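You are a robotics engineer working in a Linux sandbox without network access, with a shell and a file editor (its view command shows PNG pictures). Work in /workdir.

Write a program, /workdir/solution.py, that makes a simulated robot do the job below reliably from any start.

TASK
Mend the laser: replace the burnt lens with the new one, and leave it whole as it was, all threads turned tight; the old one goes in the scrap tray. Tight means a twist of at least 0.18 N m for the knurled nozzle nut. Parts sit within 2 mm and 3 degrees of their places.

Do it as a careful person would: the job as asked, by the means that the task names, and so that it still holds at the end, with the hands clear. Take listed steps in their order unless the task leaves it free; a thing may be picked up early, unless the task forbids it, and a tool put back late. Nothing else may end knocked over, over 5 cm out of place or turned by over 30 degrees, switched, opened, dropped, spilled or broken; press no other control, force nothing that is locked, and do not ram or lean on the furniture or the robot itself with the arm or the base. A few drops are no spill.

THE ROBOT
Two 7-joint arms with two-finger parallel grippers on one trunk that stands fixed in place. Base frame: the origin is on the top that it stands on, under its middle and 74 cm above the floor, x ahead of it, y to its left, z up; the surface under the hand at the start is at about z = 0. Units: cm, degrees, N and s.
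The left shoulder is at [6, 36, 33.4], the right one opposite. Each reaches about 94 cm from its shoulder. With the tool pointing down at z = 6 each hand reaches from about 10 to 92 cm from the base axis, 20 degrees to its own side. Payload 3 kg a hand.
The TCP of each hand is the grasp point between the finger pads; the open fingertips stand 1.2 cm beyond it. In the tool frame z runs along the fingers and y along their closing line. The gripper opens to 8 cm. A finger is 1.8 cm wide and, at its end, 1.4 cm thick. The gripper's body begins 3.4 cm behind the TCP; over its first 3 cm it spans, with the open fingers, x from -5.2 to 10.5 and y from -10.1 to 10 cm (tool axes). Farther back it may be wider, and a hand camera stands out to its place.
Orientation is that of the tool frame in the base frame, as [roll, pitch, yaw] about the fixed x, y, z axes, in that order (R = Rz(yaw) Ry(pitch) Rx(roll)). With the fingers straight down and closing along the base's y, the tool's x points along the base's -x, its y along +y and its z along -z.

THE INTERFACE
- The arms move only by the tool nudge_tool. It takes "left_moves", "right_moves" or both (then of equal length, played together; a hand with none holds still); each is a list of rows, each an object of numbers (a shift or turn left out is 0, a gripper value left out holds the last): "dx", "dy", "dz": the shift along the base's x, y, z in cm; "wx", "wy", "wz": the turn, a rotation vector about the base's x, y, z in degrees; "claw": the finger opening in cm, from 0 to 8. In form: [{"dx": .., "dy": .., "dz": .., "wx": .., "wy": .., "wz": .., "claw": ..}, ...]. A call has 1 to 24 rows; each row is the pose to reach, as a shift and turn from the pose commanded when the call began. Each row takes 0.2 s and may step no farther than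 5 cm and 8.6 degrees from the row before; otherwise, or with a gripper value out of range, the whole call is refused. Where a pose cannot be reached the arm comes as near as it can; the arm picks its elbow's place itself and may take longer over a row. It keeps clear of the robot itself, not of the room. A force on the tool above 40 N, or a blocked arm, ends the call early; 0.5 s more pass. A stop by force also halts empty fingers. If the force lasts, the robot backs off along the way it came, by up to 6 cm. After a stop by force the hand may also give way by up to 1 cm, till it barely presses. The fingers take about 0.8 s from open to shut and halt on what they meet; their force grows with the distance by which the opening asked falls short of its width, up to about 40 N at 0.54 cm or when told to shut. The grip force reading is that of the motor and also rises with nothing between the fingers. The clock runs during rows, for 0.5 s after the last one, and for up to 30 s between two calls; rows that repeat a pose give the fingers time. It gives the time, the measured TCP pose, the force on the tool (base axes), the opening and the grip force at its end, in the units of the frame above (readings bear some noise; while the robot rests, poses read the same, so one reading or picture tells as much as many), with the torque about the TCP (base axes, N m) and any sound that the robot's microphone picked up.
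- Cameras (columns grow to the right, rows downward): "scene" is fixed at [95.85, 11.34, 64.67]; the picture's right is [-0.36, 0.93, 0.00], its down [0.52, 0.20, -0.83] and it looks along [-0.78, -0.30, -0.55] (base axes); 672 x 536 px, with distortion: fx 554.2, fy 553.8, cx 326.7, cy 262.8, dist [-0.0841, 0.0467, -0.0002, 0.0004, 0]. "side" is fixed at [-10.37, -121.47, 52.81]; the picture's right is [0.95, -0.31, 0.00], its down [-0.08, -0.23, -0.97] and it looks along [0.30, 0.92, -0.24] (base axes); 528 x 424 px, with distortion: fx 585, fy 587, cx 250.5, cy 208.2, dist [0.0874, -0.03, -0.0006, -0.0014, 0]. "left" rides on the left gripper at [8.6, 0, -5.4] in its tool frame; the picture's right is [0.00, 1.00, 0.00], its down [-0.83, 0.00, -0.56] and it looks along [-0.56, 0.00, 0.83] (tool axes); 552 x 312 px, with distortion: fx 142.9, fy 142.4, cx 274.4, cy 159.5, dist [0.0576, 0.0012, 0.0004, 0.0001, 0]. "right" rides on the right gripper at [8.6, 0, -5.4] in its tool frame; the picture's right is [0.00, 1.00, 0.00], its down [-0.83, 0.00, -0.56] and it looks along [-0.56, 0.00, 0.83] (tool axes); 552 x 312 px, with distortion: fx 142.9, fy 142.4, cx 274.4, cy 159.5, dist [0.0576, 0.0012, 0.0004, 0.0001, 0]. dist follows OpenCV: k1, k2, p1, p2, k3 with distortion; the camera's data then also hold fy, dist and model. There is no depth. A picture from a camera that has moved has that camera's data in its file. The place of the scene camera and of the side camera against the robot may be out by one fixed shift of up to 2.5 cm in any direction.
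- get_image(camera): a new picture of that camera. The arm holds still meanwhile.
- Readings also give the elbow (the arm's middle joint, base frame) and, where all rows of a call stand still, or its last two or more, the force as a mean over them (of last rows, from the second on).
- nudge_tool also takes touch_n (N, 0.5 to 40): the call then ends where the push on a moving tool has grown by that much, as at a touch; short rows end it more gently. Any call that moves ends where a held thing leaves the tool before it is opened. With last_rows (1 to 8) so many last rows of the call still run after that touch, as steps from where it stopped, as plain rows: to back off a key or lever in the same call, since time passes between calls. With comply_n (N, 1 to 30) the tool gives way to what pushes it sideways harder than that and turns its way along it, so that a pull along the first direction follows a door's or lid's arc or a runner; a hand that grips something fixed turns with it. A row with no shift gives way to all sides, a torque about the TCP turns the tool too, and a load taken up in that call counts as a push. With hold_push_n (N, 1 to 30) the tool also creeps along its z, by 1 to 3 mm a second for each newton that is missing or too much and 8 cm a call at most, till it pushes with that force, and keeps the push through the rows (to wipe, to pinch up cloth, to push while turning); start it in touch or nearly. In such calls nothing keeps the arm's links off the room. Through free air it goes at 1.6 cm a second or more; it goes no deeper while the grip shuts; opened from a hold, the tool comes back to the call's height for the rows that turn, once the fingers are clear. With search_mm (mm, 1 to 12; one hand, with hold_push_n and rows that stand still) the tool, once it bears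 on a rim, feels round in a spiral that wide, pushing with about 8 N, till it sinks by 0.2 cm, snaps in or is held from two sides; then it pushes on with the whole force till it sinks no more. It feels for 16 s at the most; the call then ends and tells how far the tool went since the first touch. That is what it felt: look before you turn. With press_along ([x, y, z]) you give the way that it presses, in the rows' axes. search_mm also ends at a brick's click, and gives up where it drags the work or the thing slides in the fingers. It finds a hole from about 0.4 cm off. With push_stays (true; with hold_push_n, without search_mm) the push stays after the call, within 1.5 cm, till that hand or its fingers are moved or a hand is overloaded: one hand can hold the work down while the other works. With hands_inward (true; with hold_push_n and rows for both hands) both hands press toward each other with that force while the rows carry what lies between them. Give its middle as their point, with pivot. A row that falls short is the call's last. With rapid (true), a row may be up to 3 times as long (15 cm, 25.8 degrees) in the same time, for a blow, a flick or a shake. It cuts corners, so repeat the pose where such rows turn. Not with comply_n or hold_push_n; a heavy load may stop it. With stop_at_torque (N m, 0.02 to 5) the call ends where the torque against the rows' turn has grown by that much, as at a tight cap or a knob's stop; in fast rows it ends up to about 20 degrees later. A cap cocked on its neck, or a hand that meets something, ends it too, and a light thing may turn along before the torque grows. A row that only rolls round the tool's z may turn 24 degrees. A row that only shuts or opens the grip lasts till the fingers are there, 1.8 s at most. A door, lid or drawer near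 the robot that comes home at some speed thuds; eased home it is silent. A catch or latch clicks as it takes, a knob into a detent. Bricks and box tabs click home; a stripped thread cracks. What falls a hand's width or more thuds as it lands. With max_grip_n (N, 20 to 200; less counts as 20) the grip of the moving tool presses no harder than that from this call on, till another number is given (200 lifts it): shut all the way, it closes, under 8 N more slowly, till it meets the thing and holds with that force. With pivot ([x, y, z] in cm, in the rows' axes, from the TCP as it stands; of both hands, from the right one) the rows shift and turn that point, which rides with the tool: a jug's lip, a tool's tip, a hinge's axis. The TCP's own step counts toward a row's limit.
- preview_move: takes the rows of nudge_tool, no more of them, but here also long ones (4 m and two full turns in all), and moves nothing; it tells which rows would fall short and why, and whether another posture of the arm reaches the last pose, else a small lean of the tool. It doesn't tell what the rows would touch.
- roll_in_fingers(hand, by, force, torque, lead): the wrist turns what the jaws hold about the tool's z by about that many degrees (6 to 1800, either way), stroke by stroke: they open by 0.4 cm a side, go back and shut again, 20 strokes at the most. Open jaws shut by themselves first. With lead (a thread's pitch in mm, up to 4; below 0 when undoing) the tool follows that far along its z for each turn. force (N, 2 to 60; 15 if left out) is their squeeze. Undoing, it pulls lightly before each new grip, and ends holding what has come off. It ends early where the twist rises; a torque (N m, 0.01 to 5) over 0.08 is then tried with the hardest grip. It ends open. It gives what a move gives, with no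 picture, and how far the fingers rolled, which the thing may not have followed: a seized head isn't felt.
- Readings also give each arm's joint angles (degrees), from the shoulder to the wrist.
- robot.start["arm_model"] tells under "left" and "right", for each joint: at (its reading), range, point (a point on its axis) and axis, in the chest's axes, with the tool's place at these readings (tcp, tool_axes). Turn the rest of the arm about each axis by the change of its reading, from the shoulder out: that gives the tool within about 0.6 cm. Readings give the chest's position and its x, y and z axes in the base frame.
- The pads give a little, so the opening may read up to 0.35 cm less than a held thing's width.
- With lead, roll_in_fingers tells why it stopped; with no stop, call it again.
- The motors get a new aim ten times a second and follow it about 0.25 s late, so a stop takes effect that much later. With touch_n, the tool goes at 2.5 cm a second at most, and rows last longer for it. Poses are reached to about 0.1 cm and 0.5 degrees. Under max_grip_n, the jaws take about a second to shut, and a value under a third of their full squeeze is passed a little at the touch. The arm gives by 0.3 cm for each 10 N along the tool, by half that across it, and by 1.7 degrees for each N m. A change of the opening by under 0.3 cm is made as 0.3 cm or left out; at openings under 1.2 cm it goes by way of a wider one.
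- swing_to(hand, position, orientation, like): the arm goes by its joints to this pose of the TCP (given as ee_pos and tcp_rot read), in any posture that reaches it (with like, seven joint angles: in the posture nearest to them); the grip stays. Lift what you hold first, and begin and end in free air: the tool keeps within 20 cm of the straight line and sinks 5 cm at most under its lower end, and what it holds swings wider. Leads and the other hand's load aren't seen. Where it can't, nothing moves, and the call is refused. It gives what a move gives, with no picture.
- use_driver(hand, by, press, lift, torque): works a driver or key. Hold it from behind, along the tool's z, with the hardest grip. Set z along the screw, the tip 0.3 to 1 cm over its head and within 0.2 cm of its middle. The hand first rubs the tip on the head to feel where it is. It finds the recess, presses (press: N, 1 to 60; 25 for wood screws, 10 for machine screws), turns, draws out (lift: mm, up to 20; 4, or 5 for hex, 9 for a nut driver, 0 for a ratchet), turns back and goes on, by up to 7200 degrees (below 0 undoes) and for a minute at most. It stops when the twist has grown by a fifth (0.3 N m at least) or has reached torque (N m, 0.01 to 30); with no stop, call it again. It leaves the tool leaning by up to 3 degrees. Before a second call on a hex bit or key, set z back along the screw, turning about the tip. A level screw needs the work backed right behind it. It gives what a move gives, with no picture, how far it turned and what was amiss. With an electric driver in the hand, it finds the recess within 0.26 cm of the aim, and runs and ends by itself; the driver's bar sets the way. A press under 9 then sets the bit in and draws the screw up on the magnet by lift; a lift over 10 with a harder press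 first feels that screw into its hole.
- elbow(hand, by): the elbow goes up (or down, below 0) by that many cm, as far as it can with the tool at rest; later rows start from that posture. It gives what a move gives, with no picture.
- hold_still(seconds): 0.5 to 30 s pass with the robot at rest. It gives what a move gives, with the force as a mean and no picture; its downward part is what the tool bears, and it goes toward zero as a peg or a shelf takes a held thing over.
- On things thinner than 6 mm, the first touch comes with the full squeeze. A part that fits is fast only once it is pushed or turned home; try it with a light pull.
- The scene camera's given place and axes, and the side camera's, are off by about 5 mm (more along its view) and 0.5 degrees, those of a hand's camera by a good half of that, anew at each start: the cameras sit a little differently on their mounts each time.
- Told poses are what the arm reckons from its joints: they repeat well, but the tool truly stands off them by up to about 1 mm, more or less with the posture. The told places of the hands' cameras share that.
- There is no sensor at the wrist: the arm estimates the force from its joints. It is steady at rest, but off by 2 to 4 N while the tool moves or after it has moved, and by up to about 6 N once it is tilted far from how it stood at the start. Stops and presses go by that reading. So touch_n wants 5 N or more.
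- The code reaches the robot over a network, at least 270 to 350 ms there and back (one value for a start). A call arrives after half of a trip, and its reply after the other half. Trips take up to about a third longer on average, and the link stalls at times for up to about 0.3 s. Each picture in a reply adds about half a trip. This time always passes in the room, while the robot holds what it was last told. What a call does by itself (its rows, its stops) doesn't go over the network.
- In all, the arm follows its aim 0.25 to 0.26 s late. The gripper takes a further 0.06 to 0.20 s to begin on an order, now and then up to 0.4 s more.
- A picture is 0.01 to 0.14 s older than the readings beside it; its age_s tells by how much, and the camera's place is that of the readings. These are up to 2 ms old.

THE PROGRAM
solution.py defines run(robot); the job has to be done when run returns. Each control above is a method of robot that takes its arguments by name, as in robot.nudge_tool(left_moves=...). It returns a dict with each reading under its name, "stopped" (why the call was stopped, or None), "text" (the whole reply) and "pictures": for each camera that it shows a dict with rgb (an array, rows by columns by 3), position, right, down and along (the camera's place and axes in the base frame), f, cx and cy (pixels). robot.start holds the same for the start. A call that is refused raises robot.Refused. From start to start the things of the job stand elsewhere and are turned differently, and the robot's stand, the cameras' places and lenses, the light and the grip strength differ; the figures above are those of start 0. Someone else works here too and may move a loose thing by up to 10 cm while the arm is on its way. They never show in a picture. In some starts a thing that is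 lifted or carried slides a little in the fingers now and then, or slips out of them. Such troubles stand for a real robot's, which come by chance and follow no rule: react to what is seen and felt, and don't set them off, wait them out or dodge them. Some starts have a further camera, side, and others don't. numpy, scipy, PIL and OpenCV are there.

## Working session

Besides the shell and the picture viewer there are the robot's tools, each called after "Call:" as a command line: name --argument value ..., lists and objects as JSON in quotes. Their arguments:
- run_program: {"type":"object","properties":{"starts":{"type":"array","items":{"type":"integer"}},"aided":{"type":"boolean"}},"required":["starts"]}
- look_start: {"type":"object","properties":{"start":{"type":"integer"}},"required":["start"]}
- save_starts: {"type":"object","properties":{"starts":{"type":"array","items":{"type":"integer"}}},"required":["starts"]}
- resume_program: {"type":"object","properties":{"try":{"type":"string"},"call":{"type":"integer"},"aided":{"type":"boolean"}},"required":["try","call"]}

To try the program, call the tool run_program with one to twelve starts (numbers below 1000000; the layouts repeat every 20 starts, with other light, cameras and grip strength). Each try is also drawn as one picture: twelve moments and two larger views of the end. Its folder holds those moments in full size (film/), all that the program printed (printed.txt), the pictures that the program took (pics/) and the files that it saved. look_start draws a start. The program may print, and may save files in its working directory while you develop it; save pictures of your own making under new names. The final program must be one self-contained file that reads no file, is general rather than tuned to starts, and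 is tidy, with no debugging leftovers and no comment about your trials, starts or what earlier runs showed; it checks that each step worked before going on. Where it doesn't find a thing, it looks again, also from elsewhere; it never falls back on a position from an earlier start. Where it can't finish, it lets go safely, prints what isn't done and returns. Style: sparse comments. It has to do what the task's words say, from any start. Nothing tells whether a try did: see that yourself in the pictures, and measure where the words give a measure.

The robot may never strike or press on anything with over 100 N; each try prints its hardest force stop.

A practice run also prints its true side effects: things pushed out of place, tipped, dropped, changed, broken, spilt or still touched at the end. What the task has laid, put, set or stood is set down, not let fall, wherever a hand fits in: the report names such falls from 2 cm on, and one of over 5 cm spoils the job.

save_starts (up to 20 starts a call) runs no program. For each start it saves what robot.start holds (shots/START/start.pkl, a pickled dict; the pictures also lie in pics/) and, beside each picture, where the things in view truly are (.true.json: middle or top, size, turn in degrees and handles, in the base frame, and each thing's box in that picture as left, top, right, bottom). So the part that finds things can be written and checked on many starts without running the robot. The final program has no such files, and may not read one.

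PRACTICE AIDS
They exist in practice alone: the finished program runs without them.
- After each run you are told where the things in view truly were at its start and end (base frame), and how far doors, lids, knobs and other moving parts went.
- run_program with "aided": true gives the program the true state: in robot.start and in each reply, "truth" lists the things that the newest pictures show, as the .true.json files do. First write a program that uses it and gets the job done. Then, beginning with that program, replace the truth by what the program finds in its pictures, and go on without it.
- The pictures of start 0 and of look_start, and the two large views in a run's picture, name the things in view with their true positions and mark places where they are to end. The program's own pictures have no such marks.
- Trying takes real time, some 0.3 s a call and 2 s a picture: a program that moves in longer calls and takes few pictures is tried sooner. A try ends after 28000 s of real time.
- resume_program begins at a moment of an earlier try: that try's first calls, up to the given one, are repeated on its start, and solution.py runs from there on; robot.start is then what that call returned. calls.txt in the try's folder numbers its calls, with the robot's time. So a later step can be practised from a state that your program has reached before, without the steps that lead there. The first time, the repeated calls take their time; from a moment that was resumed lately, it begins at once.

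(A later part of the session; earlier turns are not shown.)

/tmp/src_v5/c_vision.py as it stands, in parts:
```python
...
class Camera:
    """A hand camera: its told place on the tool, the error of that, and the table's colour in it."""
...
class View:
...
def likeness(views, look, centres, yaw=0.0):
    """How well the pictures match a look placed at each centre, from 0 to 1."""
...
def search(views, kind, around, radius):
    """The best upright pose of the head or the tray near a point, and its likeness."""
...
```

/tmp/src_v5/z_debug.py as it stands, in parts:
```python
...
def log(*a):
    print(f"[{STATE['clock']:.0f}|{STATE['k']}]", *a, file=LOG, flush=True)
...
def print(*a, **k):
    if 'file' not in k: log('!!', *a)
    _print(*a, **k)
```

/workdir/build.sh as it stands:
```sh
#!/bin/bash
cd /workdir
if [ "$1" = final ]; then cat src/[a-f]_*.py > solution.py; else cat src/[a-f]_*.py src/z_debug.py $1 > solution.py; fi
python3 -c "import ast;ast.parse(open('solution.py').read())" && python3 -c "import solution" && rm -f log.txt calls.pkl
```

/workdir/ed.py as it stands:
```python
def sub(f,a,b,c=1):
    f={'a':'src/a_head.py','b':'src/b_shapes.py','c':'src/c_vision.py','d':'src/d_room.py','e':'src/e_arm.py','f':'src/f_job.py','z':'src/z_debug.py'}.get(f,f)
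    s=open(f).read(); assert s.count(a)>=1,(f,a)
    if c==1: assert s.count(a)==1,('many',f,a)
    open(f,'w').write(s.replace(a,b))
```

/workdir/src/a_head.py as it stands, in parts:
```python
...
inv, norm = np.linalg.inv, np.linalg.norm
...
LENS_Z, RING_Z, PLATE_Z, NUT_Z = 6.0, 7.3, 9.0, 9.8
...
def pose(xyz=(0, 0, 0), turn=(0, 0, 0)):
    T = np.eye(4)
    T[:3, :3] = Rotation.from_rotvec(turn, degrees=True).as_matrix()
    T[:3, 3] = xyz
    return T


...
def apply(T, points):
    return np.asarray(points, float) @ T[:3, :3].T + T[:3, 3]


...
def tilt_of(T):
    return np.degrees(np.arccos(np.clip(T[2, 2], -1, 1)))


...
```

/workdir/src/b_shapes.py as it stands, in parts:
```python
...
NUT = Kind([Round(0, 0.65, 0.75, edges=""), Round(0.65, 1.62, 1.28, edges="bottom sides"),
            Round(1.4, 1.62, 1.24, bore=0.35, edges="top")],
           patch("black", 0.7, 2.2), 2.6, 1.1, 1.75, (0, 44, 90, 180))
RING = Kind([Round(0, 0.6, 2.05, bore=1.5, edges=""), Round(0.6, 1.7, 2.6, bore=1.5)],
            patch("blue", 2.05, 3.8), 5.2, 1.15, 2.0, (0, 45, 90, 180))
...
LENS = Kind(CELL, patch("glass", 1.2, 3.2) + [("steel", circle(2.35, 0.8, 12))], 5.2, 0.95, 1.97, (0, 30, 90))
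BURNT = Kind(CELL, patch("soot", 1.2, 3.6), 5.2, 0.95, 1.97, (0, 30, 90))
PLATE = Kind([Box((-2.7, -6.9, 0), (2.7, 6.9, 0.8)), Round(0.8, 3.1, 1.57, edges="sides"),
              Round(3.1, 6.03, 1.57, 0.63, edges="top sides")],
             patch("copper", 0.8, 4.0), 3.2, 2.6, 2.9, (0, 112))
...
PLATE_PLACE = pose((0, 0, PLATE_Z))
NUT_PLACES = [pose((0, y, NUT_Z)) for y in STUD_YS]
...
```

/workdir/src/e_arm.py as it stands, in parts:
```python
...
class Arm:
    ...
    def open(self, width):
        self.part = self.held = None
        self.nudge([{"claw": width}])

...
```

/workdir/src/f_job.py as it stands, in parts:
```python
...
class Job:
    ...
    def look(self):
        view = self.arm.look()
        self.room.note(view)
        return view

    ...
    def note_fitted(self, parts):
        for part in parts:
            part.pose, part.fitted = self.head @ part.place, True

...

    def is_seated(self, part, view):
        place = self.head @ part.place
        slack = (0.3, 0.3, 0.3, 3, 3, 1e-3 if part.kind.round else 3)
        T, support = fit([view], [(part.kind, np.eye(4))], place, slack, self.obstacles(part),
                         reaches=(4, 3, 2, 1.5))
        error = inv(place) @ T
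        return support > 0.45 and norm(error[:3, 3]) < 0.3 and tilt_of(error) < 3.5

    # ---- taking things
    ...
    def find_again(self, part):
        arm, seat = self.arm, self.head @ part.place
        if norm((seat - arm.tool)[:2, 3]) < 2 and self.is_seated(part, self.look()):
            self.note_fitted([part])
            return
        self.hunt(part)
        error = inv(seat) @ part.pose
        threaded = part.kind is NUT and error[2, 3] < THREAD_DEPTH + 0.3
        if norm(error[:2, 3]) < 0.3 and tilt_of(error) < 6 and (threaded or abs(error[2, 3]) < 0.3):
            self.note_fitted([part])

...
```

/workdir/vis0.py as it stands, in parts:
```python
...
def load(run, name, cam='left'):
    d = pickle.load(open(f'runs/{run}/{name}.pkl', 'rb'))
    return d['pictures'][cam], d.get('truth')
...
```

```bash
cd /workdir; grep -n "is_seated\|!!\|measure_grip" runs/031_start16/log.txt | cut -c1-230; echo; grep -h "fit is_seated" runs/031_*/log.txt | awk '{print $NF}' | sort -n | tr '\n' ' '
```

```text
268:[513|234] look 25 measure_grip<install<refit lag [-0.01 -0.03  0.03] true held [-0.03  0.1   0.99] tilt 0
269:[513|234]    fit <genexpr><measure_grip<install at [ 30.9  -10.95   8.48] d [-0.   -0.   -0.05] [0. 0. 0.] support 0.75
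270:[513|234]    fit <genexpr><measure_grip<install at [ 30.9  -11.24   8.3 ] d [-0.24 -0.01  0.12] [-0.01 -1.41 -0.  ] support 0.88
271:[513|234] -> measure_grip new lens None held [ 0.   -0.    1.91] tilt 0.4 [([31.0, -11.0, 9.4], -80.0, 0)]
277:[522|239]    fit is_seated<install<refit at [ 30.92 -11.01   5.93] d [ 0.02 -0.12 -0.07] [-0.14 -0.24  0.  ] support 0.94
278:[522|239] -> is_seated new lens True [ 30.9  -10.89   6.  ] [([31.0, -11.0, 7.0], -80.0, 0)]
299:[555|257] look 28 measure_grip<install<refit lag [-0.01 -0.    0.02] true held [-0.13  0.12  1.18] tilt 0
300:[555|257]    fit <genexpr><measure_grip<install at [ 30.86 -10.85   9.78] d [-0.   -0.02 -0.1 ] [ 0.  0. -0.] support 0.67
301:[555|257]    fit <genexpr><measure_grip<install at [ 30.87 -11.16   9.59] d [-0.3  -0.01  0.1 ] [-0.01 -0.38 -0.  ] support 0.93
302:[555|257] -> measure_grip pressure ring None held [ 0.02 -0.02  1.9 ] tilt 0.0 [([31.0, -11.0, 10.5], 20.0, 0)]
310:[565|264]    fit is_seated<install<refit at [ 30.91 -11.22   7.15] d [ 0.02 -0.33 -0.15] [-0.65  0.11  0.  ] support 0.93
311:[565|264] -> is_seated pressure ring False [ 30.9  -10.89   7.3 ] [([31.0, -11.1, 8.2], 20.0, 0)]
312:[565|264] !! Trying again: the pressure ring does not sit right.
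317:[570|267]    fit is_seated<find_again<recover at [ 30.95 -11.1    7.16] d [ 0.05 -0.22 -0.14] [-0.58  0.17  0.  ] support 1.00
318:[570|267] -> is_seated pressure ring True [ 30.9  -10.89   7.3 ] [([31.0, -11.1, 8.2], 20.0, 0)]
327:[583|275] look 31 measure_grip<install<refit lag [ 0.    0.01 -0.01] true held [-0.23  0.09  1.17] tilt 0
328:[583|275]    fit <genexpr><measure_grip<install at [ 30.88 -10.91   9.77] d [-0.   -0.03 -0.08] [0. 0. 0.] support 0.66
329:[583|275]    fit <genexpr><measure_grip<install at [ 30.9  -11.23   9.57] d [-0.3  -0.01  0.11] [-0.01 -0.41 -0.  ] support 0.92
330:[583|275] -> measure_grip pressure ring None held [-0.04 -0.03  1.9 ] tilt 0.0 [([31.0, -11.1, 10.5], 21.0, 0)]
336:[591|280]    fit is_seated<install<refit at [ 30.88 -11.19   7.15] d [-0.01 -0.3  -0.15] [-0.4  -0.14 -0.  ] support 0.96
337:[591|280] -> is_seated pressure ring False [ 30.9  -10.89   7.3 ] [([31.0, -11.1, 8.2], 21.0, 0)]
338:[591|280] !! Trying again: the pressure ring does not sit right.
343:[595|283]    fit is_seated<find_again<recover at [ 30.88 -11.12   7.15] d [-0.02 -0.23 -0.15] [-0.39 -0.19 -0.  ] support 1.00
344:[595|283] -> is_seated pressure ring True [ 30.9  -10.89   7.3 ] [([31.0, -11.1, 8.2], 21.0, 0)]
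353:[608|291] look 34 measure_grip<install<refit lag [-0.    0.    0.01] true held [-0.23  0.14  1.12] tilt 0
354:[608|291]    fit <genexpr><measure_grip<install at [ 30.93 -10.88   9.81] d [-0.   -0.03 -0.09] [-0.  0.  0.] support 0.56
355:[608|291]    fit <genexpr><measure_grip<install at [ 30.96 -11.26   9.6 ] d [-0.37 -0.    0.13] [-0.02 -0.29 -0.  ] support 0.91
356:[608|291] -> measure_grip pressure ring None held [-0.39 -0.    2.13] tilt 0.3 [([31.1, -11.1, 10.6], 21.0, 0)]
364:[635|298]    fit is_seated<install<refit at [ 30.88 -10.96   7.17] d [-0.02 -0.07 -0.13] [-0.37  0.09  0.  ] support 0.95
365:[635|298] -> is_seated pressure ring True [ 30.9  -10.89   7.3 ] [([31.0, -10.9, 8.2], 16.0, 0)]
383:[663|313] look 37 measure_grip<install<refit lag [ 0.02 -0.02 -0.  ] true held [ 0.02  0.08 -0.13] tilt 0
384:[663|313]    fit <genexpr><measure_grip<install at [ 30.87 -10.92  13.09] d [ 0.   -0.03 -0.05] [-0.    0.    0.34] support 0.96
385:[663|313]    fit <genexpr><measure_grip<install at [ 30.92 -10.92  13.11] d [ 0.05 -0.03 -0.07] [-0.01  0.15  0.48] support 1.00
386:[663|313] -> measure_grip gas nozzle None held [-0.12  0.01  2.78] tilt 0.4 [([31.0, -11.0, 16.0], -90.0, 0)]
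395:[678|321]    fit is_seated<install<refit at [ 31.   -10.91   9.04] d [ 0.1  -0.02  0.04] [-0.03 -0.05 -0.19] support 0.93
396:[678|321] -> is_seated gas nozzle True [ 30.9  -10.89   9.  ] [([31.1, -11.0, 12.0], -90.0, 0)]
413:[702|335] look 40 measure_grip<install<refit lag [-0.03 -0.01 -0.01] true held [ 0.09 -0.15  0.97] tilt 0
414:[702|335]    fit <genexpr><measure_grip<install at [30.89 -5.46 13.  ] d [-0.   -0.03 -0.01] [ 0.  0. -0.] support 0.67
415:[702|335]    fit <genexpr><measure_grip<install at [31.01 -5.34 12.89] d [-0.19 -0.01  0.1 ] [ 0.01  0.7  -0.  ] support 0.78
416:[702|335] -> measure_grip nozzle nut None held [ 0.01 -0.03  1.77] tilt 0.1 [([30.9, -5.6, 13.8], 67.0, 0), ([18.0, -10.2, 0.8], -11.0, 0)]
457:[792|375]    fit is_seated<install<refit at [30.85 -5.38  9.74] d [-0.04  0.01 -0.06] [0.97 0.32 0.  ] support 0.84
458:[792|375] -> is_seated nozzle nut True [30.89 -5.39  9.8 ] [([31.0, -5.5, 10.6], 33.0, 0), ([18.0, -10.2, 0.8], -11.0, 0)]
479:[825|393] look 43 measure_grip<install<refit lag [0.02 0.01 0.02] true held [-0.   -0.15  0.86] tilt 0
480:[825|393]    fit <genexpr><measure_grip<install at [ 30.94 -16.41  13.09] d [-0.   -0.04 -0.07] [0. 0. 0.] support 0.79
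481:[825|393]    fit <genexpr><measure_grip<install at [ 31.09 -16.3   12.96] d [-0.2  -0.02  0.07] [ 0.01  0.55 -0.  ] support 0.92
482:[825|393] -> measure_grip nozzle nut None held [-0.   -0.04  1.67] tilt 0.3 [([31.0, -5.5, 10.6], 33.0, 0), ([31.0, -16.5, 13.9], 38.0, 0)]
523:[914|433]    fit is_seated<install<refit at [ 30.85 -16.37   9.72] d [-0.06  0.02 -0.08] [ 0.41 -0.17 -0.  ] support 0.82
524:[914|433] -> is_seated nozzle nut True [ 30.91 -16.39   9.8 ] [([31.0, -5.5, 10.6], 33.0, 0), ([31.0, -16.5, 10.6], 2.0, 0)]
546:[947|454]    fit is_seated<finish<persist at [ 30.88 -16.45   9.74] d [-0.03 -0.06 -0.06] [-0.72 -0.57 -0.  ] support 0.89
547:[947|454] -> is_seated nozzle nut True [ 30.91 -16.39   9.8 ] [([31.0, -5.5, 10.6], 30.0, 0), ([31.0, -16.5, 10.6], 2.0, 0)]
548:[947|454]    fit is_seated<finish<persist at [30.85 -5.35  9.71] d [-0.04  0.04 -0.09] [ 0.57  0.28 -0.  ] support 0.81
549:[947|454] -> is_seated nozzle nut True [30.89 -5.39  9.8 ] [([31.0, -5.5, 10.6], 30.0, 0), ([31.0, -16.5, 10.6], 2.0, 0)]
550:[947|454]    fit is_seated<finish<persist at [ 30.97 -10.88   9.03] d [0.07 0.   0.03] [-0.16 -0.24 -0.17] support 0.91
551:[947|454] -> is_seated gas nozzle True [ 30.9  -10.89   9.  ] [([31.0, -11.0, 12.0], -90.0, 0)]
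552:[947|454] !! The lens is replaced and the head is whole and tight.

0.79 0.80 0.81 0.81 0.82 0.82 0.83 0.83 0.83 0.83 0.84 0.84 0.84 0.84 0.85 0.85 0.85 0.86 0.87 0.88 0.88 0.89 0.89 0.89 0.90 0.90 0.91 0.91 0.92 0.92 0.93 0.93 0.93 0.93 0.93 0.93 0.93 0.93 0.94 0.94 0.94 0.94 0.95 0.95 0.95 0.95 0.95 0.95 0.95 0.96 0.96 0.96 0.96 0.96 0.96 0.96 0.96 0.97 0.97 0.97 0.97 0.97 0.97 0.98 0.98 0.98 1.00 1.00 
```

View /workdir/runs/031_start4/film.png

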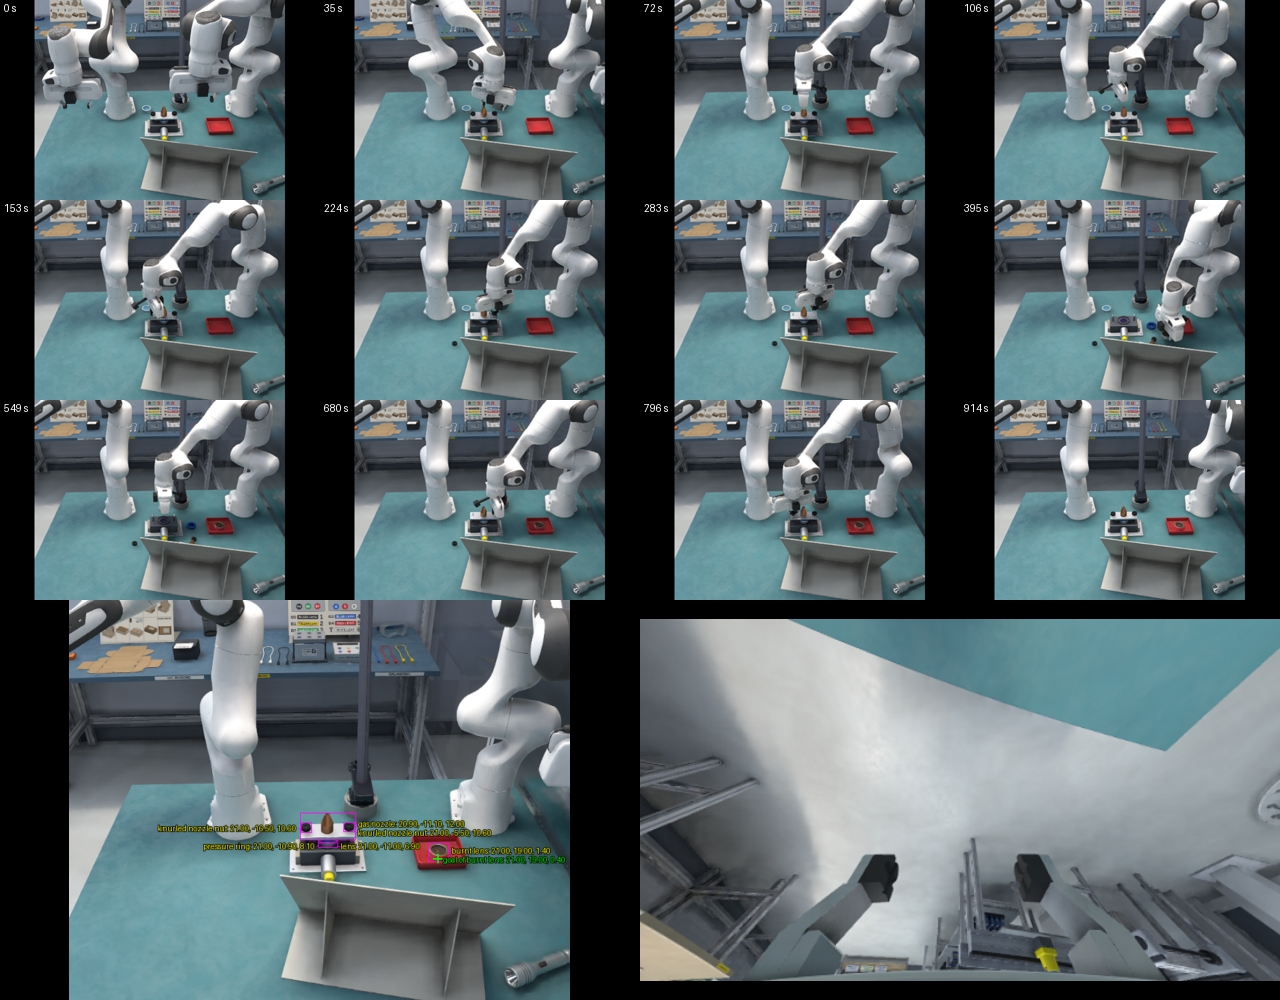

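```bash
cd /workdir; cat > /tmp/s.py <<'EOF'
import re,glob,numpy as np
np.set_printoptions(precision=2,suppress=True,linewidth=200)
D={}
for f in sorted(glob.glob('runs/0[23]*/log.txt')):
    L=open(f).read().split('\n')
    for a,b in zip(L,L[1:]):
        m=re.search(r'fit is_seated<(\w+).* d \[(.*?)\] \[(.*?)\] support ([\d.]+)',a); n=re.search(r'is_seated ([a-z ]+) (True|False)',b)
        if m and n:
            d=np.array(m[2].split(),float); t=np.array(m[3].split(),float)
            row=(np.hypot(*d[:2]),d[2],np.hypot(*t[:2]),float(m[4]))
            if n[2]=='False' or row[0]>.22 or row[1]>.12 or row[2]>2.3: print(f[5:-8],m[1],n[1],n[2],np.array(row),b.split(']',2)[2][:70])
            if n[2]=='True': D.setdefault(n[1],[]).append(row)
for k,v in D.items():
    v=np.array(v); print(k,len(v),'mean',v.mean(0),'min',v.min(0),'max',v.max(0))
EOF
python3 /tmp/s.py
```

```text
020_start0 recover nozzle nut False [0.11 0.45 0.26 0.85]  [([31.0, -5.5, 11.2], 30.0, 0), ([17.8, -10.2, 0.8], -28.0, 0)]
020_start11 install pressure ring True [ 0.22 -0.13  1.13  0.88]  [([31.1, -6.0, 8.2], -85.0, 0)]
022_start10 install pressure ring True [ 0.22 -0.15  0.71  0.97]  [([31.0, -1.0, 8.2], -106.0, 0)]
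022_start8 finish nozzle nut True [0.15 0.19 0.85 0.89]  [([31.0, 9.5, 10.6], -20.0, 0), ([31.0, -1.5, 10.6], 126.0, 0)]
024_start12 install new lens False [0.04 0.17 4.64 0.88]  [([31.0, -11.0, 7.1], -16.0, 5)]
024_start12 find_again new lens False [0.07 0.03 3.67 0.98]  [([31.0, -11.0, 7.1], -16.0, 5)]
024_start16 install pressure ring True [ 0.27 -0.12  0.54  0.93]  [([31.0, -11.1, 8.2], 50.0, 0)]
026_start100 find_again nozzle nut False [ 0.07 -0.05  0.59  0.34]  [([31.0, -5.5, 10.6], -90.0, 0), ([30.8, -16.2, 11.4], 33.0, 33)]
026_start100 find_again nozzle nut False [ 0.11 -0.04  0.58  0.36]  [([31.0, -5.5, 10.6], -90.0, 0), ([29.1, -13.4, 10.6], 26.0, 180)]
026_start107 finish nozzle nut True [0.11 0.13 1.12 0.91]  [([31.0, 4.5, 10.6], 28.0, 0), ([31.0, -6.5, 10.6], 87.0, 0)]
026_start109 find_again nozzle nut False [0.07 0.37 0.57 0.94]  [([26.0, -0.5, 10.6], -90.0, 0), ([26.0, -11.5, 11.2], 32.0, 0)]
026_start114 find_again burnt lens False [ 0.22 -0.38  0.71  0.7 ]  [([26.0, -6.0, 7.0], -90.0, 0)]
026_start114 find_again nozzle nut False [ 0.09 -0.13  0.38  0.24]  [([26.0, -0.5, 10.6], 2.0, 0), ([25.0, -31.1, 0.8], -92.0, 180)]
027_start109 find_again gas nozzle False [0.44 0.07 5.38 0.28]  [([14.0, -8.2, 1.7], 114.0, 112)]
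027_start111 install nozzle nut False [0.07 0.33 1.3  0.85]  [([31.0, -0.5, 11.0], -159.0, 0), ([32.7, -29.8, 0.8], -21.0, 0)]
027_start111 find_again nozzle nut True [0.1  0.22 0.31 0.88]  [([31.0, -0.5, 11.0], -159.0, 0), ([32.7, -29.8, 0.8], -21.0, 0)]
027_start111 find_again nozzle nut False [0.05 0.4  0.65 0.87]  [([31.0, -0.5, 11.0], -155.0, 0), ([32.7, -29.8, 0.8], -21.0, 0)]
027_start111 find_again nozzle nut False [0.06 0.37 0.21 0.89]  [([31.0, -0.5, 11.0], -158.0, 0), ([32.7, -29.8, 0.8], -21.0, 0)]
027_start114 find_again burnt lens False [ 0.12 -0.61  5.98  0.78]  [([26.0, -6.0, 7.0], -90.0, 0)]
027_start115 find_again new lens False [0.34 0.08 3.01 0.64]  [([25.1, 5.7, 1.5], 156.0, 15)]
027_start115 install pressure ring False [ 0.3  -0.12  0.29  0.92]  [([31.0, -6.1, 8.2], -95.0, 0)]
027_start115 find_again pressure ring False [ 0.3  -0.2   1.05  0.98]  [([31.0, -6.1, 8.2], -95.0, 0)]
031_start106 install pressure ring True [ 0.23 -0.15  0.38  0.96]  [([31.0, -11.1, 8.2], -79.0, 0)]
031_start16 install pressure ring False [ 0.33 -0.15  0.66  0.93]  [([31.0, -11.1, 8.2], 20.0, 0)]
031_start16 find_again pressure ring True [ 0.23 -0.14  0.6   1.  ]  [([31.0, -11.1, 8.2], 20.0, 0)]
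031_start16 install pressure ring False [ 0.3  -0.15  0.42  0.96]  [([31.0, -11.1, 8.2], 21.0, 0)]
031_start16 find_again pressure ring True [ 0.23 -0.15  0.43  1.  ]  [([31.0, -11.1, 8.2], 21.0, 0)]
new lens 49 mean [ 0.11 -0.07  0.28  0.92] min [ 0.01 -0.13  0.05  0.72] max [ 0.19 -0.01  0.54  0.99]
pressure ring 55 mean [ 0.14 -0.11  0.65  0.94] min [ 0.04 -0.18  0.19  0.82] max [0.27 0.12 1.33 1.  ]
gas nozzle 88 mean [0.07 0.02 0.42 0.96] min [ 0.01 -0.04  0.06  0.83] max [0.14 0.09 1.69 1.  ]
nozzle nut 176 mean [0.06 0.01 0.7  0.87] min [ 0.   -0.13  0.08  0.71] max [0.15 0.22 1.39 0.96]
```

```bash
cd /workdir; cat > /tmp/s2.py <<'EOF'
import re,glob,pickle,sys
src=''.join(open(f).read() for f in sorted(glob.glob('/workdir/src/[a-f]_*.py'))); exec(src)
np.set_printoptions(precision=2,suppress=True,linewidth=200)
K={'new lens':(LENS,pose((0,0,LENS_Z))),'burnt lens':(BURNT,pose((0,0,LENS_Z))),'pressure ring':(RING,pose((0,0,RING_Z))),'gas nozzle':(PLATE,PLATE_PLACE)}
D={}
for f in sorted(glob.glob('runs/02[4-7]*/log.txt')+glob.glob('runs/03*/log.txt')):
    L=open(f).read().split('\n'); n=None
    for a in L:
        m=re.search(r'\] look (\d+) ',a)
        if m: n=int(m[1])
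        m=re.search(r'-> is_seated ([a-z ]+) (True|False) \[(.*?)\]',a)
        if m:
            d=pickle.load(open(f[:-7]+f'v{n:03d}.pkl','rb')); cam=Camera(d['mount']); cam.error=np.array(d['error']); cam.table=d['table']; v=View(d['picture'],cam,d['opening'])
            if m[1] in K: kind,place=K[m[1]]
            else: kind=NUT; p=np.array(m[3].split(),float); place=min(NUT_PLACES,key=lambda P:norm((d['head']@P)[:2,3]-d['tool'][:2,3] if m[2]=='False' else (d['head']@P)[:2,3]-p[:2]))
            w=apply(d['head']@place,(0,0,kind.waist)); s=likeness([v],kind.look[:1],w[None])[0]
            D.setdefault((m[1],m[2]),[]).append(s)
            if m[2]=='False' or s<.5: print(f[5:-8],n,m[1],m[2],'%.2f'%s,a.split(']',2)[2][:70])
            if m[1]=='new lens' and m[2]=='True':
                D.setdefault('soot on lens',[]).append(likeness([v],BURNT.look[:1],w[None])[0])
for k,v in D.items(): print(k,len(v),np.percentile(v,[0,5,50,100]))
EOF
python3 /tmp/s2.py
```

```text
024_start0 37 new lens True 0.35  [([31.0, -10.9, 7.0], -25.0, 0)]
024_start11 23 new lens True 0.03  [([30.9, -6.0, 7.0], -111.0, 0)]
024_start12 21 new lens False 0.59  [([31.0, -11.0, 7.1], -16.0, 5)]
024_start12 22 new lens False 0.64  [([31.0, -11.0, 7.1], -16.0, 5)]
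024_start16 26 new lens True 0.19  [([31.0, -11.0, 7.0], 51.0, 0)]
024_start17 21 new lens True 0.35  [([26.0, -1.0, 7.0], 8.0, 0)]
024_start19 22 new lens True 0.02  [([31.1, -1.0, 7.0], -180.0, 0)]
024_start2 21 new lens True 0.33  [([26.0, -6.0, 7.0], -44.0, 0)]
024_start4 30 new lens True 0.31  [([20.9, -11.0, 7.0], -158.0, 0)]
024_start5 21 new lens True 0.27  [([26.0, -1.0, 7.0], -82.0, 0)]
026_start100 11 nozzle nut False 0.62  [([31.0, -5.5, 10.6], -90.0, 0), ([30.8, -16.2, 11.4], 33.0, 33)]
026_start100 17 nozzle nut False 0.02  [([31.0, -5.5, 10.6], -90.0, 0), ([29.1, -13.4, 10.6], 26.0, 180)]
026_start103 29 new lens True 0.48  [([26.0, -6.0, 7.0], 2.0, 0)]
026_start107 44 new lens True 0.27  [([31.0, -1.0, 7.0], -136.0, 0)]
026_start109 11 nozzle nut False 1.02  [([26.0, -0.5, 10.6], -90.0, 0), ([26.0, -11.5, 11.2], 32.0, 0)]
026_start110 31 new lens True 0.15  [([31.0, -1.0, 7.0], -159.0, 0)]
026_start114 21 burnt lens False 1.02  [([26.0, -6.0, 7.0], -90.0, 0)]
026_start114 56 nozzle nut False 0.02  [([26.0, -0.5, 10.6], 2.0, 0), ([25.0, -31.1, 0.8], -92.0, 180)]
026_start115 32 new lens True 0.50  [([31.0, -6.0, 7.0], 99.0, 0)]
027_start101 25 new lens True 0.43  [([26.0, -6.0, 7.0], 119.0, 0)]
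027_start101 46 nozzle nut True 0.36  [([26.0, -0.5, 10.6], 99.0, 0), ([26.0, -11.5, 10.6], 64.0, 0)]
027_start109 44 new lens True 0.38  [([26.0, -6.0, 7.0], 124.0, 0)]
027_start109 49 gas nozzle False 0.02  [([14.0, -8.2, 1.7], 114.0, 112)]
027_start111 46 new lens True 0.28  [([31.0, -5.9, 7.0], -75.0, 0)]
027_start111 59 nozzle nut False 1.02  [([31.0, -0.5, 11.0], -159.0, 0), ([32.7, -29.8, 0.8], -21.0, 0)]
027_start111 62 nozzle nut False 1.02  [([31.0, -0.5, 11.0], -155.0, 0), ([32.7, -29.8, 0.8], -21.0, 0)]
027_start111 69 nozzle nut False 1.02  [([31.0, -0.5, 11.0], -158.0, 0), ([32.7, -29.8, 0.8], -21.0, 0)]
027_start111 86 nozzle nut True 0.45  [([31.0, -0.5, 10.6], -73.0, 0), ([31.0, -11.5, 10.6], 62.0, 0)]
027_start114 24 burnt lens False 1.02  [([26.0, -6.0, 7.0], -90.0, 0)]
027_start114 94 nozzle nut True 0.12  [([26.0, -0.5, 10.6], 3.0, 0), ([26.0, -11.5, 10.6], -162.0, 0)]
027_start115 31 new lens False 0.23  [([25.1, 5.7, 1.5], 156.0, 15)]
027_start115 41 new lens True 0.45  [([30.9, -6.0, 7.0], 87.0, 0)]
027_start115 51 pressure ring False 1.02  [([31.0, -6.1, 8.2], -95.0, 0)]
027_start115 52 pressure ring False 1.02  [([31.0, -6.1, 8.2], -95.0, 0)]
031_start0 30 new lens True 0.45  [([30.9, -11.0, 7.0], 105.0, 0)]
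031_start106 24 new lens True 0.11  [([31.0, -11.0, 7.0], 149.0, 0)]
031_start111 32 new lens True 0.34  [([31.0, -6.0, 7.0], -53.0, 0)]
031_start111 45 nozzle nut True 0.37  [([31.0, -0.5, 10.6], 1.0, 0), ([31.0, -11.5, 10.6], 62.0, 0)]
031_start115 26 new lens True 0.44  [([30.9, -6.0, 7.0], -21.0, 0)]
031_start16 26 new lens True 0.14  [([31.0, -11.0, 7.0], -80.0, 0)]
031_start16 29 pressure ring False 1.02  [([31.0, -11.1, 8.2], 20.0, 0)]
031_start16 32 pressure ring False 1.02  [([31.0, -11.1, 8.2], 21.0, 0)]
031_start4 28 new lens True 0.29  [([21.0, -11.0, 7.0], 91.0, 0)]
('new lens', 'True') 32 [0.02 0.07 0.4  1.02]
soot on lens 32 [0.02 0.02 0.02 0.02]
('pressure ring', 'True') 37 [1.02 1.02 1.02 1.02]
('gas nozzle', 'True') 55 [1.02 1.02 1.02 1.02]
('nozzle nut', 'True') 112 [0.12 0.67 1.02 1.02]
('new lens', 'False') 3 [0.23 0.26 0.59 0.64]
('nozzle nut', 'False') 7 [0.02 0.02 1.02 1.02]
('burnt lens', 'False') 2 [1.02 1.02 1.02 1.02]
('gas nozzle', 'False') 1 [0.02 0.02 0.02 0.02]
('pressure ring', 'False') 4 [1.02 1.02 1.02 1.02]
```

```bash
cd /workdir; cat > /tmp/e.py <<'EOF'
exec(open('ed.py').read())
sub('f', "    def is_seated(self, part, view):", "    def is_seated(self, part, view, least_support=0.45):")
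sub('f', '''        return support > 0.45 and norm(error[:3, 3]) < 0.3 and tilt_of(error) < 3.5
''', '''        in_place = norm(error[:2, 3]) < 0.45 and abs(error[2, 3]) < 0.28 and tilt_of(error) < 3.5
        return in_place and support > least_support
''')
sub('f', "self.is_seated(part, self.look()):\n            self.note_fitted([part])", "self.is_seated(part, self.look(), 0.7):\n            self.note_fitted([part])")
EOF
python3 /tmp/e.py; ./build.sh; awk 'length>110{print FILENAME": "FNR}' src/[a-f]*.py
```

```text
(no output)
```

Call:
run_program --starts '[201,202,203,205,207,208,209,210,212,213,214,217]' --aided true

```text
start 201: the program ran to its end; ended at 1040 s after 500 calls; force stops 0; side effects: none; picture: runs/032_start201/film.png
truly, at the start (base frame, cm): lens middle [24.2, -30.3, 1.0], turned 108.0 degrees; pressure ring middle [26.0, -6.0, 8.1], turned -90.0 degrees; gas nozzle middle [26.0, -6.0, 12.0], turned -90.0 degrees; knurled nozzle nut middle [26.0, -0.5, 10.6], turned -90.0 degrees; knurled nozzle nut middle [26.0, -11.5, 10.6], turned -90.0 degrees; burnt lens middle [26.0, -6.0, 6.9], turned -90.0 degrees; scrap tray top [26.0, 24.0, 0.4], turned -90.0 degrees; leaflet middle [56.1, -13.8, 13.3], turned -74.0 degrees; torch middle [63.0, 38.0, 2.2], turned -70.0 degrees; scrap tray middle [26.0, 24.0, 1.4], turned -90.0 degrees
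truly, at the end (base frame, cm): lens middle [26.0, -6.0, 6.9], turned 13.0 degrees; pressure ring middle [26.0, -6.0, 8.1], turned -89.0 degrees; gas nozzle middle [26.0, -6.1, 12.0], turned 90.0 degrees; knurled nozzle nut middle [26.0, -0.5, 10.6], turned 103.0 degrees; knurled nozzle nut middle [26.0, -11.5, 10.6], turned -138.0 degrees; burnt lens middle [25.9, 24.1, 1.4], turned -44.0 degrees; scrap tray top [26.0, 24.0, 0.4], turned -90.0 degrees
Trying again: the nozzle nut slipped.
Trying again: the pressure ring slipped.
Trying again: the gas nozzle slipped.
The lens is replaced and the head is whole and tight.

start 202: the program ran to its end; ended at 851 s after 394 calls; force stops 0; side effects: none; picture: runs/032_start202/film.png
truly, at the start (base frame, cm): lens middle [29.8, -28.3, 1.0], turned -42.0 degrees; gas nozzle middle [26.0, -6.0, 12.0], turned -90.0 degrees; knurled nozzle nut middle [26.0, -0.5, 10.6], turned -90.0 degrees; knurled nozzle nut middle [26.0, -11.5, 10.6], turned -90.0 degrees; scrap tray top [26.0, 24.0, 0.4], turned -90.0 degrees; leaflet middle [56.7, -4.0, 13.3], turned -106.0 degrees
truly, at the end (base frame, cm): lens middle [26.0, -5.9, 6.9], turned -42.0 degrees; pressure ring middle [26.1, -6.0, 8.1], turned -90.0 degrees; gas nozzle middle [26.0, -6.0, 12.0], turned -90.0 degrees; knurled nozzle nut middle [26.0, -0.5, 10.6], turned 101.0 degrees; knurled nozzle nut middle [26.0, -11.5, 10.6], turned -16.0 degrees; burnt lens middle [26.2, 24.2, 1.4], turned -134.0 degrees; scrap tray top [26.0, 24.0, 0.4], turned -90.0 degrees
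The lens is replaced and the head is whole and tight.

start 203: the program ran to its end; ended at 892 s after 425 calls; force stops 0; side effects: none; picture: runs/032_start203/film.png
truly, at the start (base frame, cm): lens middle [14.4, -8.7, 1.0], turned 91.0 degrees; pressure ring middle [26.0, -6.0, 8.1], turned -90.0 degrees; gas nozzle middle [26.0, -6.0, 12.0], turned -90.0 degrees; knurled nozzle nut middle [26.0, -0.5, 10.6], turned -90.0 degrees; knurled nozzle nut middle [26.0, -11.5, 10.6], turned -90.0 degrees; burnt lens middle [26.0, -6.0, 6.9], turned -90.0 degrees; scrap tray top [26.0, 24.0, 0.4], turned -90.0 degrees; leaflet middle [55.4, -10.3, 13.3], turned -106.0 degrees
truly, at the end (base frame, cm): lens middle [26.0, -6.0, 6.9], turned 1.0 degrees; pressure ring middle [26.0, -5.9, 8.1], turned 169.0 degrees; gas nozzle middle [26.0, -6.0, 12.0], turned -90.0 degrees; knurled nozzle nut middle [26.0, -0.5, 10.6], turned 100.0 degrees; knurled nozzle nut middle [26.0, -11.5, 10.6], turned -24.0 degrees; burnt lens middle [25.9, 24.2, 1.4], turned -45.0 degrees; scrap tray top [26.0, 24.0, 0.4], turned -90.0 degrees
The lens is replaced and the head is whole and tight.

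start 205: the program ran to its end; ended at 844 s after 401 calls; force stops 0; side effects: none; picture: runs/032_start205/film.png
truly, at the start (base frame, cm): lens middle [26.5, -20.1, 1.0], turned 138.0 degrees; pressure ring middle [26.0, -1.0, 8.1], turned -90.0 degrees; gas nozzle middle [26.0, -1.0, 12.0], turned -90.0 degrees; knurled nozzle nut middle [26.0, 4.5, 10.6], turned -90.0 degrees; knurled nozzle nut middle [26.0, -6.5, 10.6], turned -90.0 degrees; burnt lens middle [26.0, -1.0, 6.9], turned -90.0 degrees; scrap tray top [26.0, 29.0, 0.4], turned -90.0 degrees; leaflet middle [55.1, -5.7, 13.3], turned -100.0 degrees; torch middle [63.0, 43.0, 2.2], turned -70.0 degrees; scrap tray middle [26.0, 29.0, 1.4], turned -90.0 degrees
truly, at the end (base frame, cm): lens middle [26.0, -0.9, 6.9], turned -82.0 degrees; pressure ring middle [26.0, -0.9, 8.1], turned -80.0 degrees; gas nozzle middle [26.0, -1.0, 12.0], turned -90.0 degrees; knurled nozzle nut middle [26.0, 4.5, 10.6], turned 135.0 degrees; knurled nozzle nut middle [26.0, -6.5, 10.6], turned 2.0 degrees; burnt lens middle [26.0, 29.0, 1.4], turned -134.0 degrees; scrap tray top [26.0, 29.0, 0.4], turned -90.0 degrees
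The lens is replaced and the head is whole and tight.

start 207: the program ran to its end; ended at 1374 s after 776 calls; force stops 0; side effects: none; picture: runs/032_start207/film.png
truly, at the start (base frame, cm): lens middle [21.5, -19.0, 1.0], turned -141.0 degrees; gas nozzle middle [31.0, -1.0, 12.0], turned -90.0 degrees; knurled nozzle nut middle [31.0, 4.5, 10.6], turned -90.0 degrees; knurled nozzle nut middle [31.0, -6.5, 10.6], turned -90.0 degrees; burnt lens middle [31.0, -1.0, 6.9], turned -90.0 degrees; scrap tray top [31.0, 29.0, 0.4], turned -90.0 degrees; leaflet middle [56.2, -1.1, 13.3], turned -81.0 degrees; scrap tray middle [31.0, 29.0, 1.4], turned -90.0 degrees; torch middle [68.0, 43.0, 2.2], turned -70.0 degrees
truly, at the end (base frame, cm): lens middle [31.0, -1.0, 7.0], turned -142.0 degrees; pressure ring middle [24.7, -21.5, 0.9], turned -17.0 degrees; gas nozzle middle [17.9, 1.8, 3.0], turned -70.0 degrees; knurled nozzle nut middle [37.9, 13.9, 0.8], turned 10.0 degrees; knurled nozzle nut middle [32.0, -22.1, 0.8], turned -13.0 degrees; burnt lens middle [31.0, 28.9, 1.4], turned -134.0 degrees; scrap tray top [31.0, 29.0, 0.4], turned -90.0 degrees
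Trying again: the pressure ring slipped.
Trying again: the pressure ring slipped.
Stopped: the pressure ring could not be handled. Not done: fit the pressure ring; fit the gas nozzle; fit the nozzle nut; fit the nozzle nut; check the nuts

start 208: the program ran to its end; ended at 803 s after 386 calls; force stops 0; side effects: none; picture: runs/032_start208/film.png
truly, at the start (base frame, cm): lens middle [23.0, -11.5, 1.0], turned -13.0 degrees; pressure ring middle [31.0, 4.0, 8.1], turned -90.0 degrees; gas nozzle middle [31.0, 4.0, 12.0], turned -90.0 degrees; knurled nozzle nut middle [31.0, 9.5, 10.6], turned -90.0 degrees; knurled nozzle nut middle [31.0, -1.5, 10.6], turned -90.0 degrees; burnt lens middle [31.0, 4.0, 6.9], turned -90.0 degrees; scrap tray top [31.0, 34.0, 0.4], turned -90.0 degrees; leaflet middle [53.8, 4.0, 13.3], turned -84.0 degrees; torch middle [68.0, 48.0, 2.2], turned -70.0 degrees; scrap tray middle [31.0, 34.0, 1.4], turned -90.0 degrees
truly, at the end (base frame, cm): lens middle [30.9, 4.0, 6.9], turned -14.0 degrees; pressure ring middle [30.9, 4.1, 8.1], turned -111.0 degrees; gas nozzle middle [31.0, 4.0, 12.0], turned -90.0 degrees; knurled nozzle nut middle [31.0, 9.5, 10.6], turned -4.0 degrees; knurled nozzle nut middle [31.0, -1.5, 10.6], turned 42.0 degrees; burnt lens middle [31.1, 34.1, 1.4], turned -134.0 degrees; scrap tray top [31.0, 34.0, 0.4], turned -90.0 degrees
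The lens is replaced and the head is whole and tight.

start 209: the program ran to its end; ended at 1033 s after 506 calls; force stops 0; side effects: none; picture: runs/032_start209/film.png
truly, at the start (base frame, cm): lens middle [35.2, -19.2, 1.0], turned -6.0 degrees; pressure ring middle [26.0, -6.0, 8.1], turned -90.0 degrees; gas nozzle middle [26.0, -6.0, 12.0], turned -90.0 degrees; knurled nozzle nut middle [26.0, -0.5, 10.6], turned -90.0 degrees; knurled nozzle nut middle [26.0, -11.5, 10.6], turned -90.0 degrees; burnt lens middle [26.0, -6.0, 6.9], turned -90.0 degrees; leaflet middle [53.1, 4.9, 13.3], turned -86.0 degrees; torch middle [63.0, 38.0, 2.2], turned -70.0 degrees
truly, at the end (base frame, cm): lens middle [26.0, -5.9, 6.9], turned 123.0 degrees; pressure ring middle [26.0, -5.9, 8.1], turned -114.0 degrees; gas nozzle middle [26.0, -6.1, 12.0], turned -90.0 degrees; knurled nozzle nut middle [26.0, -0.5, 10.6], turned 15.0 degrees; knurled nozzle nut middle [26.0, -11.5, 10.6], turned 87.0 degrees; burnt lens middle [26.0, 25.4, 1.4], turned 96.0 degrees; scrap tray top [25.8, 25.4, 0.4], turned -95.0 degrees
Trying again: the nozzle nut slipped.
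Trying again: the burnt lens slipped.
Trying again: the pressure ring slipped.
The lens is replaced and the head is whole and tight.

start 210: the program ran to its end; ended at 880 s after 422 calls; force stops 0; side effects: none; picture: runs/032_start210/film.png
truly, at the start (base frame, cm): lens middle [29.7, -19.2, 1.0], turned 51.0 degrees; pressure ring middle [31.0, -1.0, 8.1], turned -90.0 degrees; gas nozzle middle [31.0, -1.0, 12.0], turned -90.0 degrees; knurled nozzle nut middle [31.0, 4.5, 10.6], turned -90.0 degrees; knurled nozzle nut middle [31.0, -6.5, 10.6], turned -90.0 degrees; burnt lens middle [31.0, -1.0, 6.9], turned -90.0 degrees; scrap tray top [31.0, 29.0, 0.4], turned -90.0 degrees; leaflet middle [62.7, -13.4, 13.3], turned -96.0 degrees; torch middle [68.0, 43.0, 2.2], turned -70.0 degrees; scrap tray middle [31.0, 29.0, 1.4], turned -90.0 degrees
truly, at the end (base frame, cm): lens middle [31.0, -1.0, 6.9], turned -160.0 degrees; pressure ring middle [31.1, -1.0, 8.1], turned -69.0 degrees; gas nozzle middle [31.0, -1.0, 12.0], turned -90.0 degrees; knurled nozzle nut middle [31.0, 4.5, 10.6], turned 84.0 degrees; knurled nozzle nut middle [31.0, -6.5, 10.6], turned 98.0 degrees; burnt lens middle [31.1, 29.1, 1.4], turned -51.0 degrees; scrap tray top [31.0, 29.0, 0.4], turned -90.0 degrees
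Trying again: the pressure ring slipped.
The lens is replaced and the head is whole and tight.

start 212: the program ran to its end; ended at 846 s after 409 calls; force stops 0; side effects: none; picture: runs/032_start212/film.png
truly, at the start (base frame, cm): lens middle [20.7, -4.7, 1.0], turned 71.0 degrees; pressure ring middle [31.0, -11.0, 8.1], turned -90.0 degrees; gas nozzle middle [31.0, -11.0, 12.0], turned -90.0 degrees; knurled nozzle nut middle [31.0, -5.5, 10.6], turned -90.0 degrees; knurled nozzle nut middle [31.0, -16.5, 10.6], turned -90.0 degrees; burnt lens middle [31.0, -11.0, 6.9], turned -90.0 degrees; scrap tray top [31.0, 19.0, 0.4], turned -90.0 degrees; leaflet middle [55.9, -4.2, 13.3], turned -89.0 degrees; scrap tray middle [31.0, 19.0, 1.4], turned -90.0 degrees
truly, at the end (base frame, cm): lens middle [31.0, -11.0, 6.9], turned 11.0 degrees; pressure ring middle [30.9, -11.0, 8.1], turned -90.0 degrees; gas nozzle middle [31.0, -11.0, 12.0], turned 90.0 degrees; knurled nozzle nut middle [31.0, -5.5, 10.6], turned 11.0 degrees; knurled nozzle nut middle [31.0, -16.5, 10.6], turned 17.0 degrees; burnt lens middle [31.1, 19.0, 1.4], turned -45.0 degrees; scrap tray top [31.0, 19.0, 0.4], turned -90.0 degrees
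The lens is replaced and the head is whole and tight.

start 213: the program ran to its end; ended at 845 s after 399 calls; force stops 0; side effects: none; picture: runs/032_start213/film.png
truly, at the start (base frame, cm): lens middle [14.1, -0.5, 1.0], turned -116.0 degrees; pressure ring middle [26.0, 4.0, 8.1], turned -90.0 degrees; gas nozzle middle [26.0, 4.0, 12.0], turned -90.0 degrees; knurled nozzle nut middle [26.0, 9.5, 10.6], turned -90.0 degrees; knurled nozzle nut middle [26.0, -1.5, 10.6], turned -90.0 degrees; burnt lens middle [26.0, 4.0, 6.9], turned -90.0 degrees; scrap tray top [26.0, 34.0, 0.4], turned -90.0 degrees; leaflet middle [58.2, -5.2, 13.3], turned -101.0 degrees; scrap tray middle [26.0, 34.0, 1.4], turned -90.0 degrees
truly, at the end (base frame, cm): lens middle [26.0, 4.0, 6.9], turned -9.0 degrees; pressure ring middle [26.1, 4.0, 8.1], turned -95.0 degrees; gas nozzle middle [26.0, 4.0, 12.0], turned -90.0 degrees; knurled nozzle nut middle [26.0, 9.5, 10.6], turned 22.0 degrees; knurled nozzle nut middle [26.0, -1.5, 10.6], turned 53.0 degrees; burnt lens middle [26.0, 34.0, 1.4], turned -134.0 degrees; scrap tray top [26.0, 34.0, 0.4], turned -90.0 degrees
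The lens is replaced and the head is whole and tight.

start 214: the program ran to its end; ended at 857 s after 404 calls; force stops 0; side effects: none; picture: runs/032_start214/film.png
truly, at the start (base frame, cm): lens middle [27.1, -30.4, 1.0], turned 5.0 degrees; gas nozzle middle [26.0, -6.0, 12.0], turned -90.0 degrees; knurled nozzle nut middle [26.0, -0.5, 10.6], turned -90.0 degrees; knurled nozzle nut middle [26.0, -11.5, 10.6], turned -90.0 degrees; burnt lens middle [26.0, -6.0, 6.9], turned -90.0 degrees; scrap tray top [26.0, 24.0, 0.4], turned -90.0 degrees; leaflet middle [52.9, -8.8, 13.3], turned -104.0 degrees
truly, at the end (base frame, cm): lens middle [26.0, -6.0, 6.9], turned 35.0 degrees; pressure ring middle [26.1, -5.9, 8.1], turned -90.0 degrees; gas nozzle middle [26.0, -6.0, 12.0], turned -91.0 degrees; knurled nozzle nut middle [26.0, -0.5, 10.6], turned 73.0 degrees; knurled nozzle nut middle [26.0, -11.5, 10.6], turned 5.0 degrees; burnt lens middle [26.1, 24.1, 1.4], turned -44.0 degrees; scrap tray top [26.0, 24.0, 0.4], turned -90.0 degrees
The lens is replaced and the head is whole and tight.

start 217: the program ran to its end; ended at 884 s after 399 calls; force stops 0; side effects: none; picture: runs/032_start217/film.png
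truly, at the start (base frame, cm): lens middle [18.3, -18.7, 1.0], turned -42.0 degrees; pressure ring middle [26.0, -1.0, 8.1], turned -90.0 degrees; gas nozzle middle [26.0, -1.0, 12.0], turned -90.0 degrees; knurled nozzle nut middle [26.0, 4.5, 10.6], turned -90.0 degrees; knurled nozzle nut middle [26.0, -6.5, 10.6], turned -90.0 degrees; burnt lens middle [26.0, -1.0, 6.9], turned -90.0 degrees; scrap tray top [26.0, 29.0, 0.4], turned -90.0 degrees; leaflet middle [48.6, -4.3, 13.3], turned -71.0 degrees; torch middle [63.0, 43.0, 2.2], turned -70.0 degrees
truly, at the end (base frame, cm): lens middle [26.0, -1.0, 6.9], turned -52.0 degrees; pressure ring middle [26.0, -1.0, 8.1], turned -99.0 degrees; gas nozzle middle [25.9, -1.0, 12.0], turned 90.0 degrees; knurled nozzle nut middle [26.0, 4.5, 10.6], turned 144.0 degrees; knurled nozzle nut middle [26.0, -6.5, 10.6], turned 94.0 degrees; burnt lens middle [26.0, 29.1, 1.4], turned -51.0 degrees; scrap tray top [26.0, 29.0, 0.4], turned -90.0 degrees
The lens is replaced and the head is whole and tight.
```

```bash
cd /workdir; grep -n "!!\|== " runs/032_start207/log.txt | cut -c1-120 | tail -42
```

```text
50:[83|43] == hunt new lens
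66:[106|56] == take nozzle nut
100:[196|87] == take nozzle nut
137:[291|121] == take gas nozzle
157:[327|138] == take pressure ring
194:[390|171] == take burnt lens
215:[425|188] == take new lens
253:[481|218] == take pressure ring
271:[505|233] !! Trying again: the pressure ring slipped.
272:[505|233] == recover pressure ring
275:[510|235] == hunt pressure ring
293:[533|250] == take pressure ring
326:[586|278] == take pressure ring
369:[642|315] == take pressure ring
408:[693|348] == take pressure ring
448:[746|382] == take pressure ring
468:[770|398] !! Trying again: the pressure ring slipped.
469:[770|398] == recover pressure ring
472:[774|400] == hunt pressure ring
494:[804|419] == take pressure ring
534:[860|453] == take pressure ring
581:[925|494] == take pressure ring
620:[977|527] == take pressure ring
663:[1032|564] == take pressure ring
703:[1086|598] == take pressure ring
741:[1137|630] == take pressure ring
782:[1189|665] == take pressure ring
822:[1244|699] == take pressure ring
866:[1307|737] == take pressure ring
907:[1360|772] !! Stopped: the pressure ring could not be handled. Not done: fit the pressure ring; fit the gas nozzle; 
```

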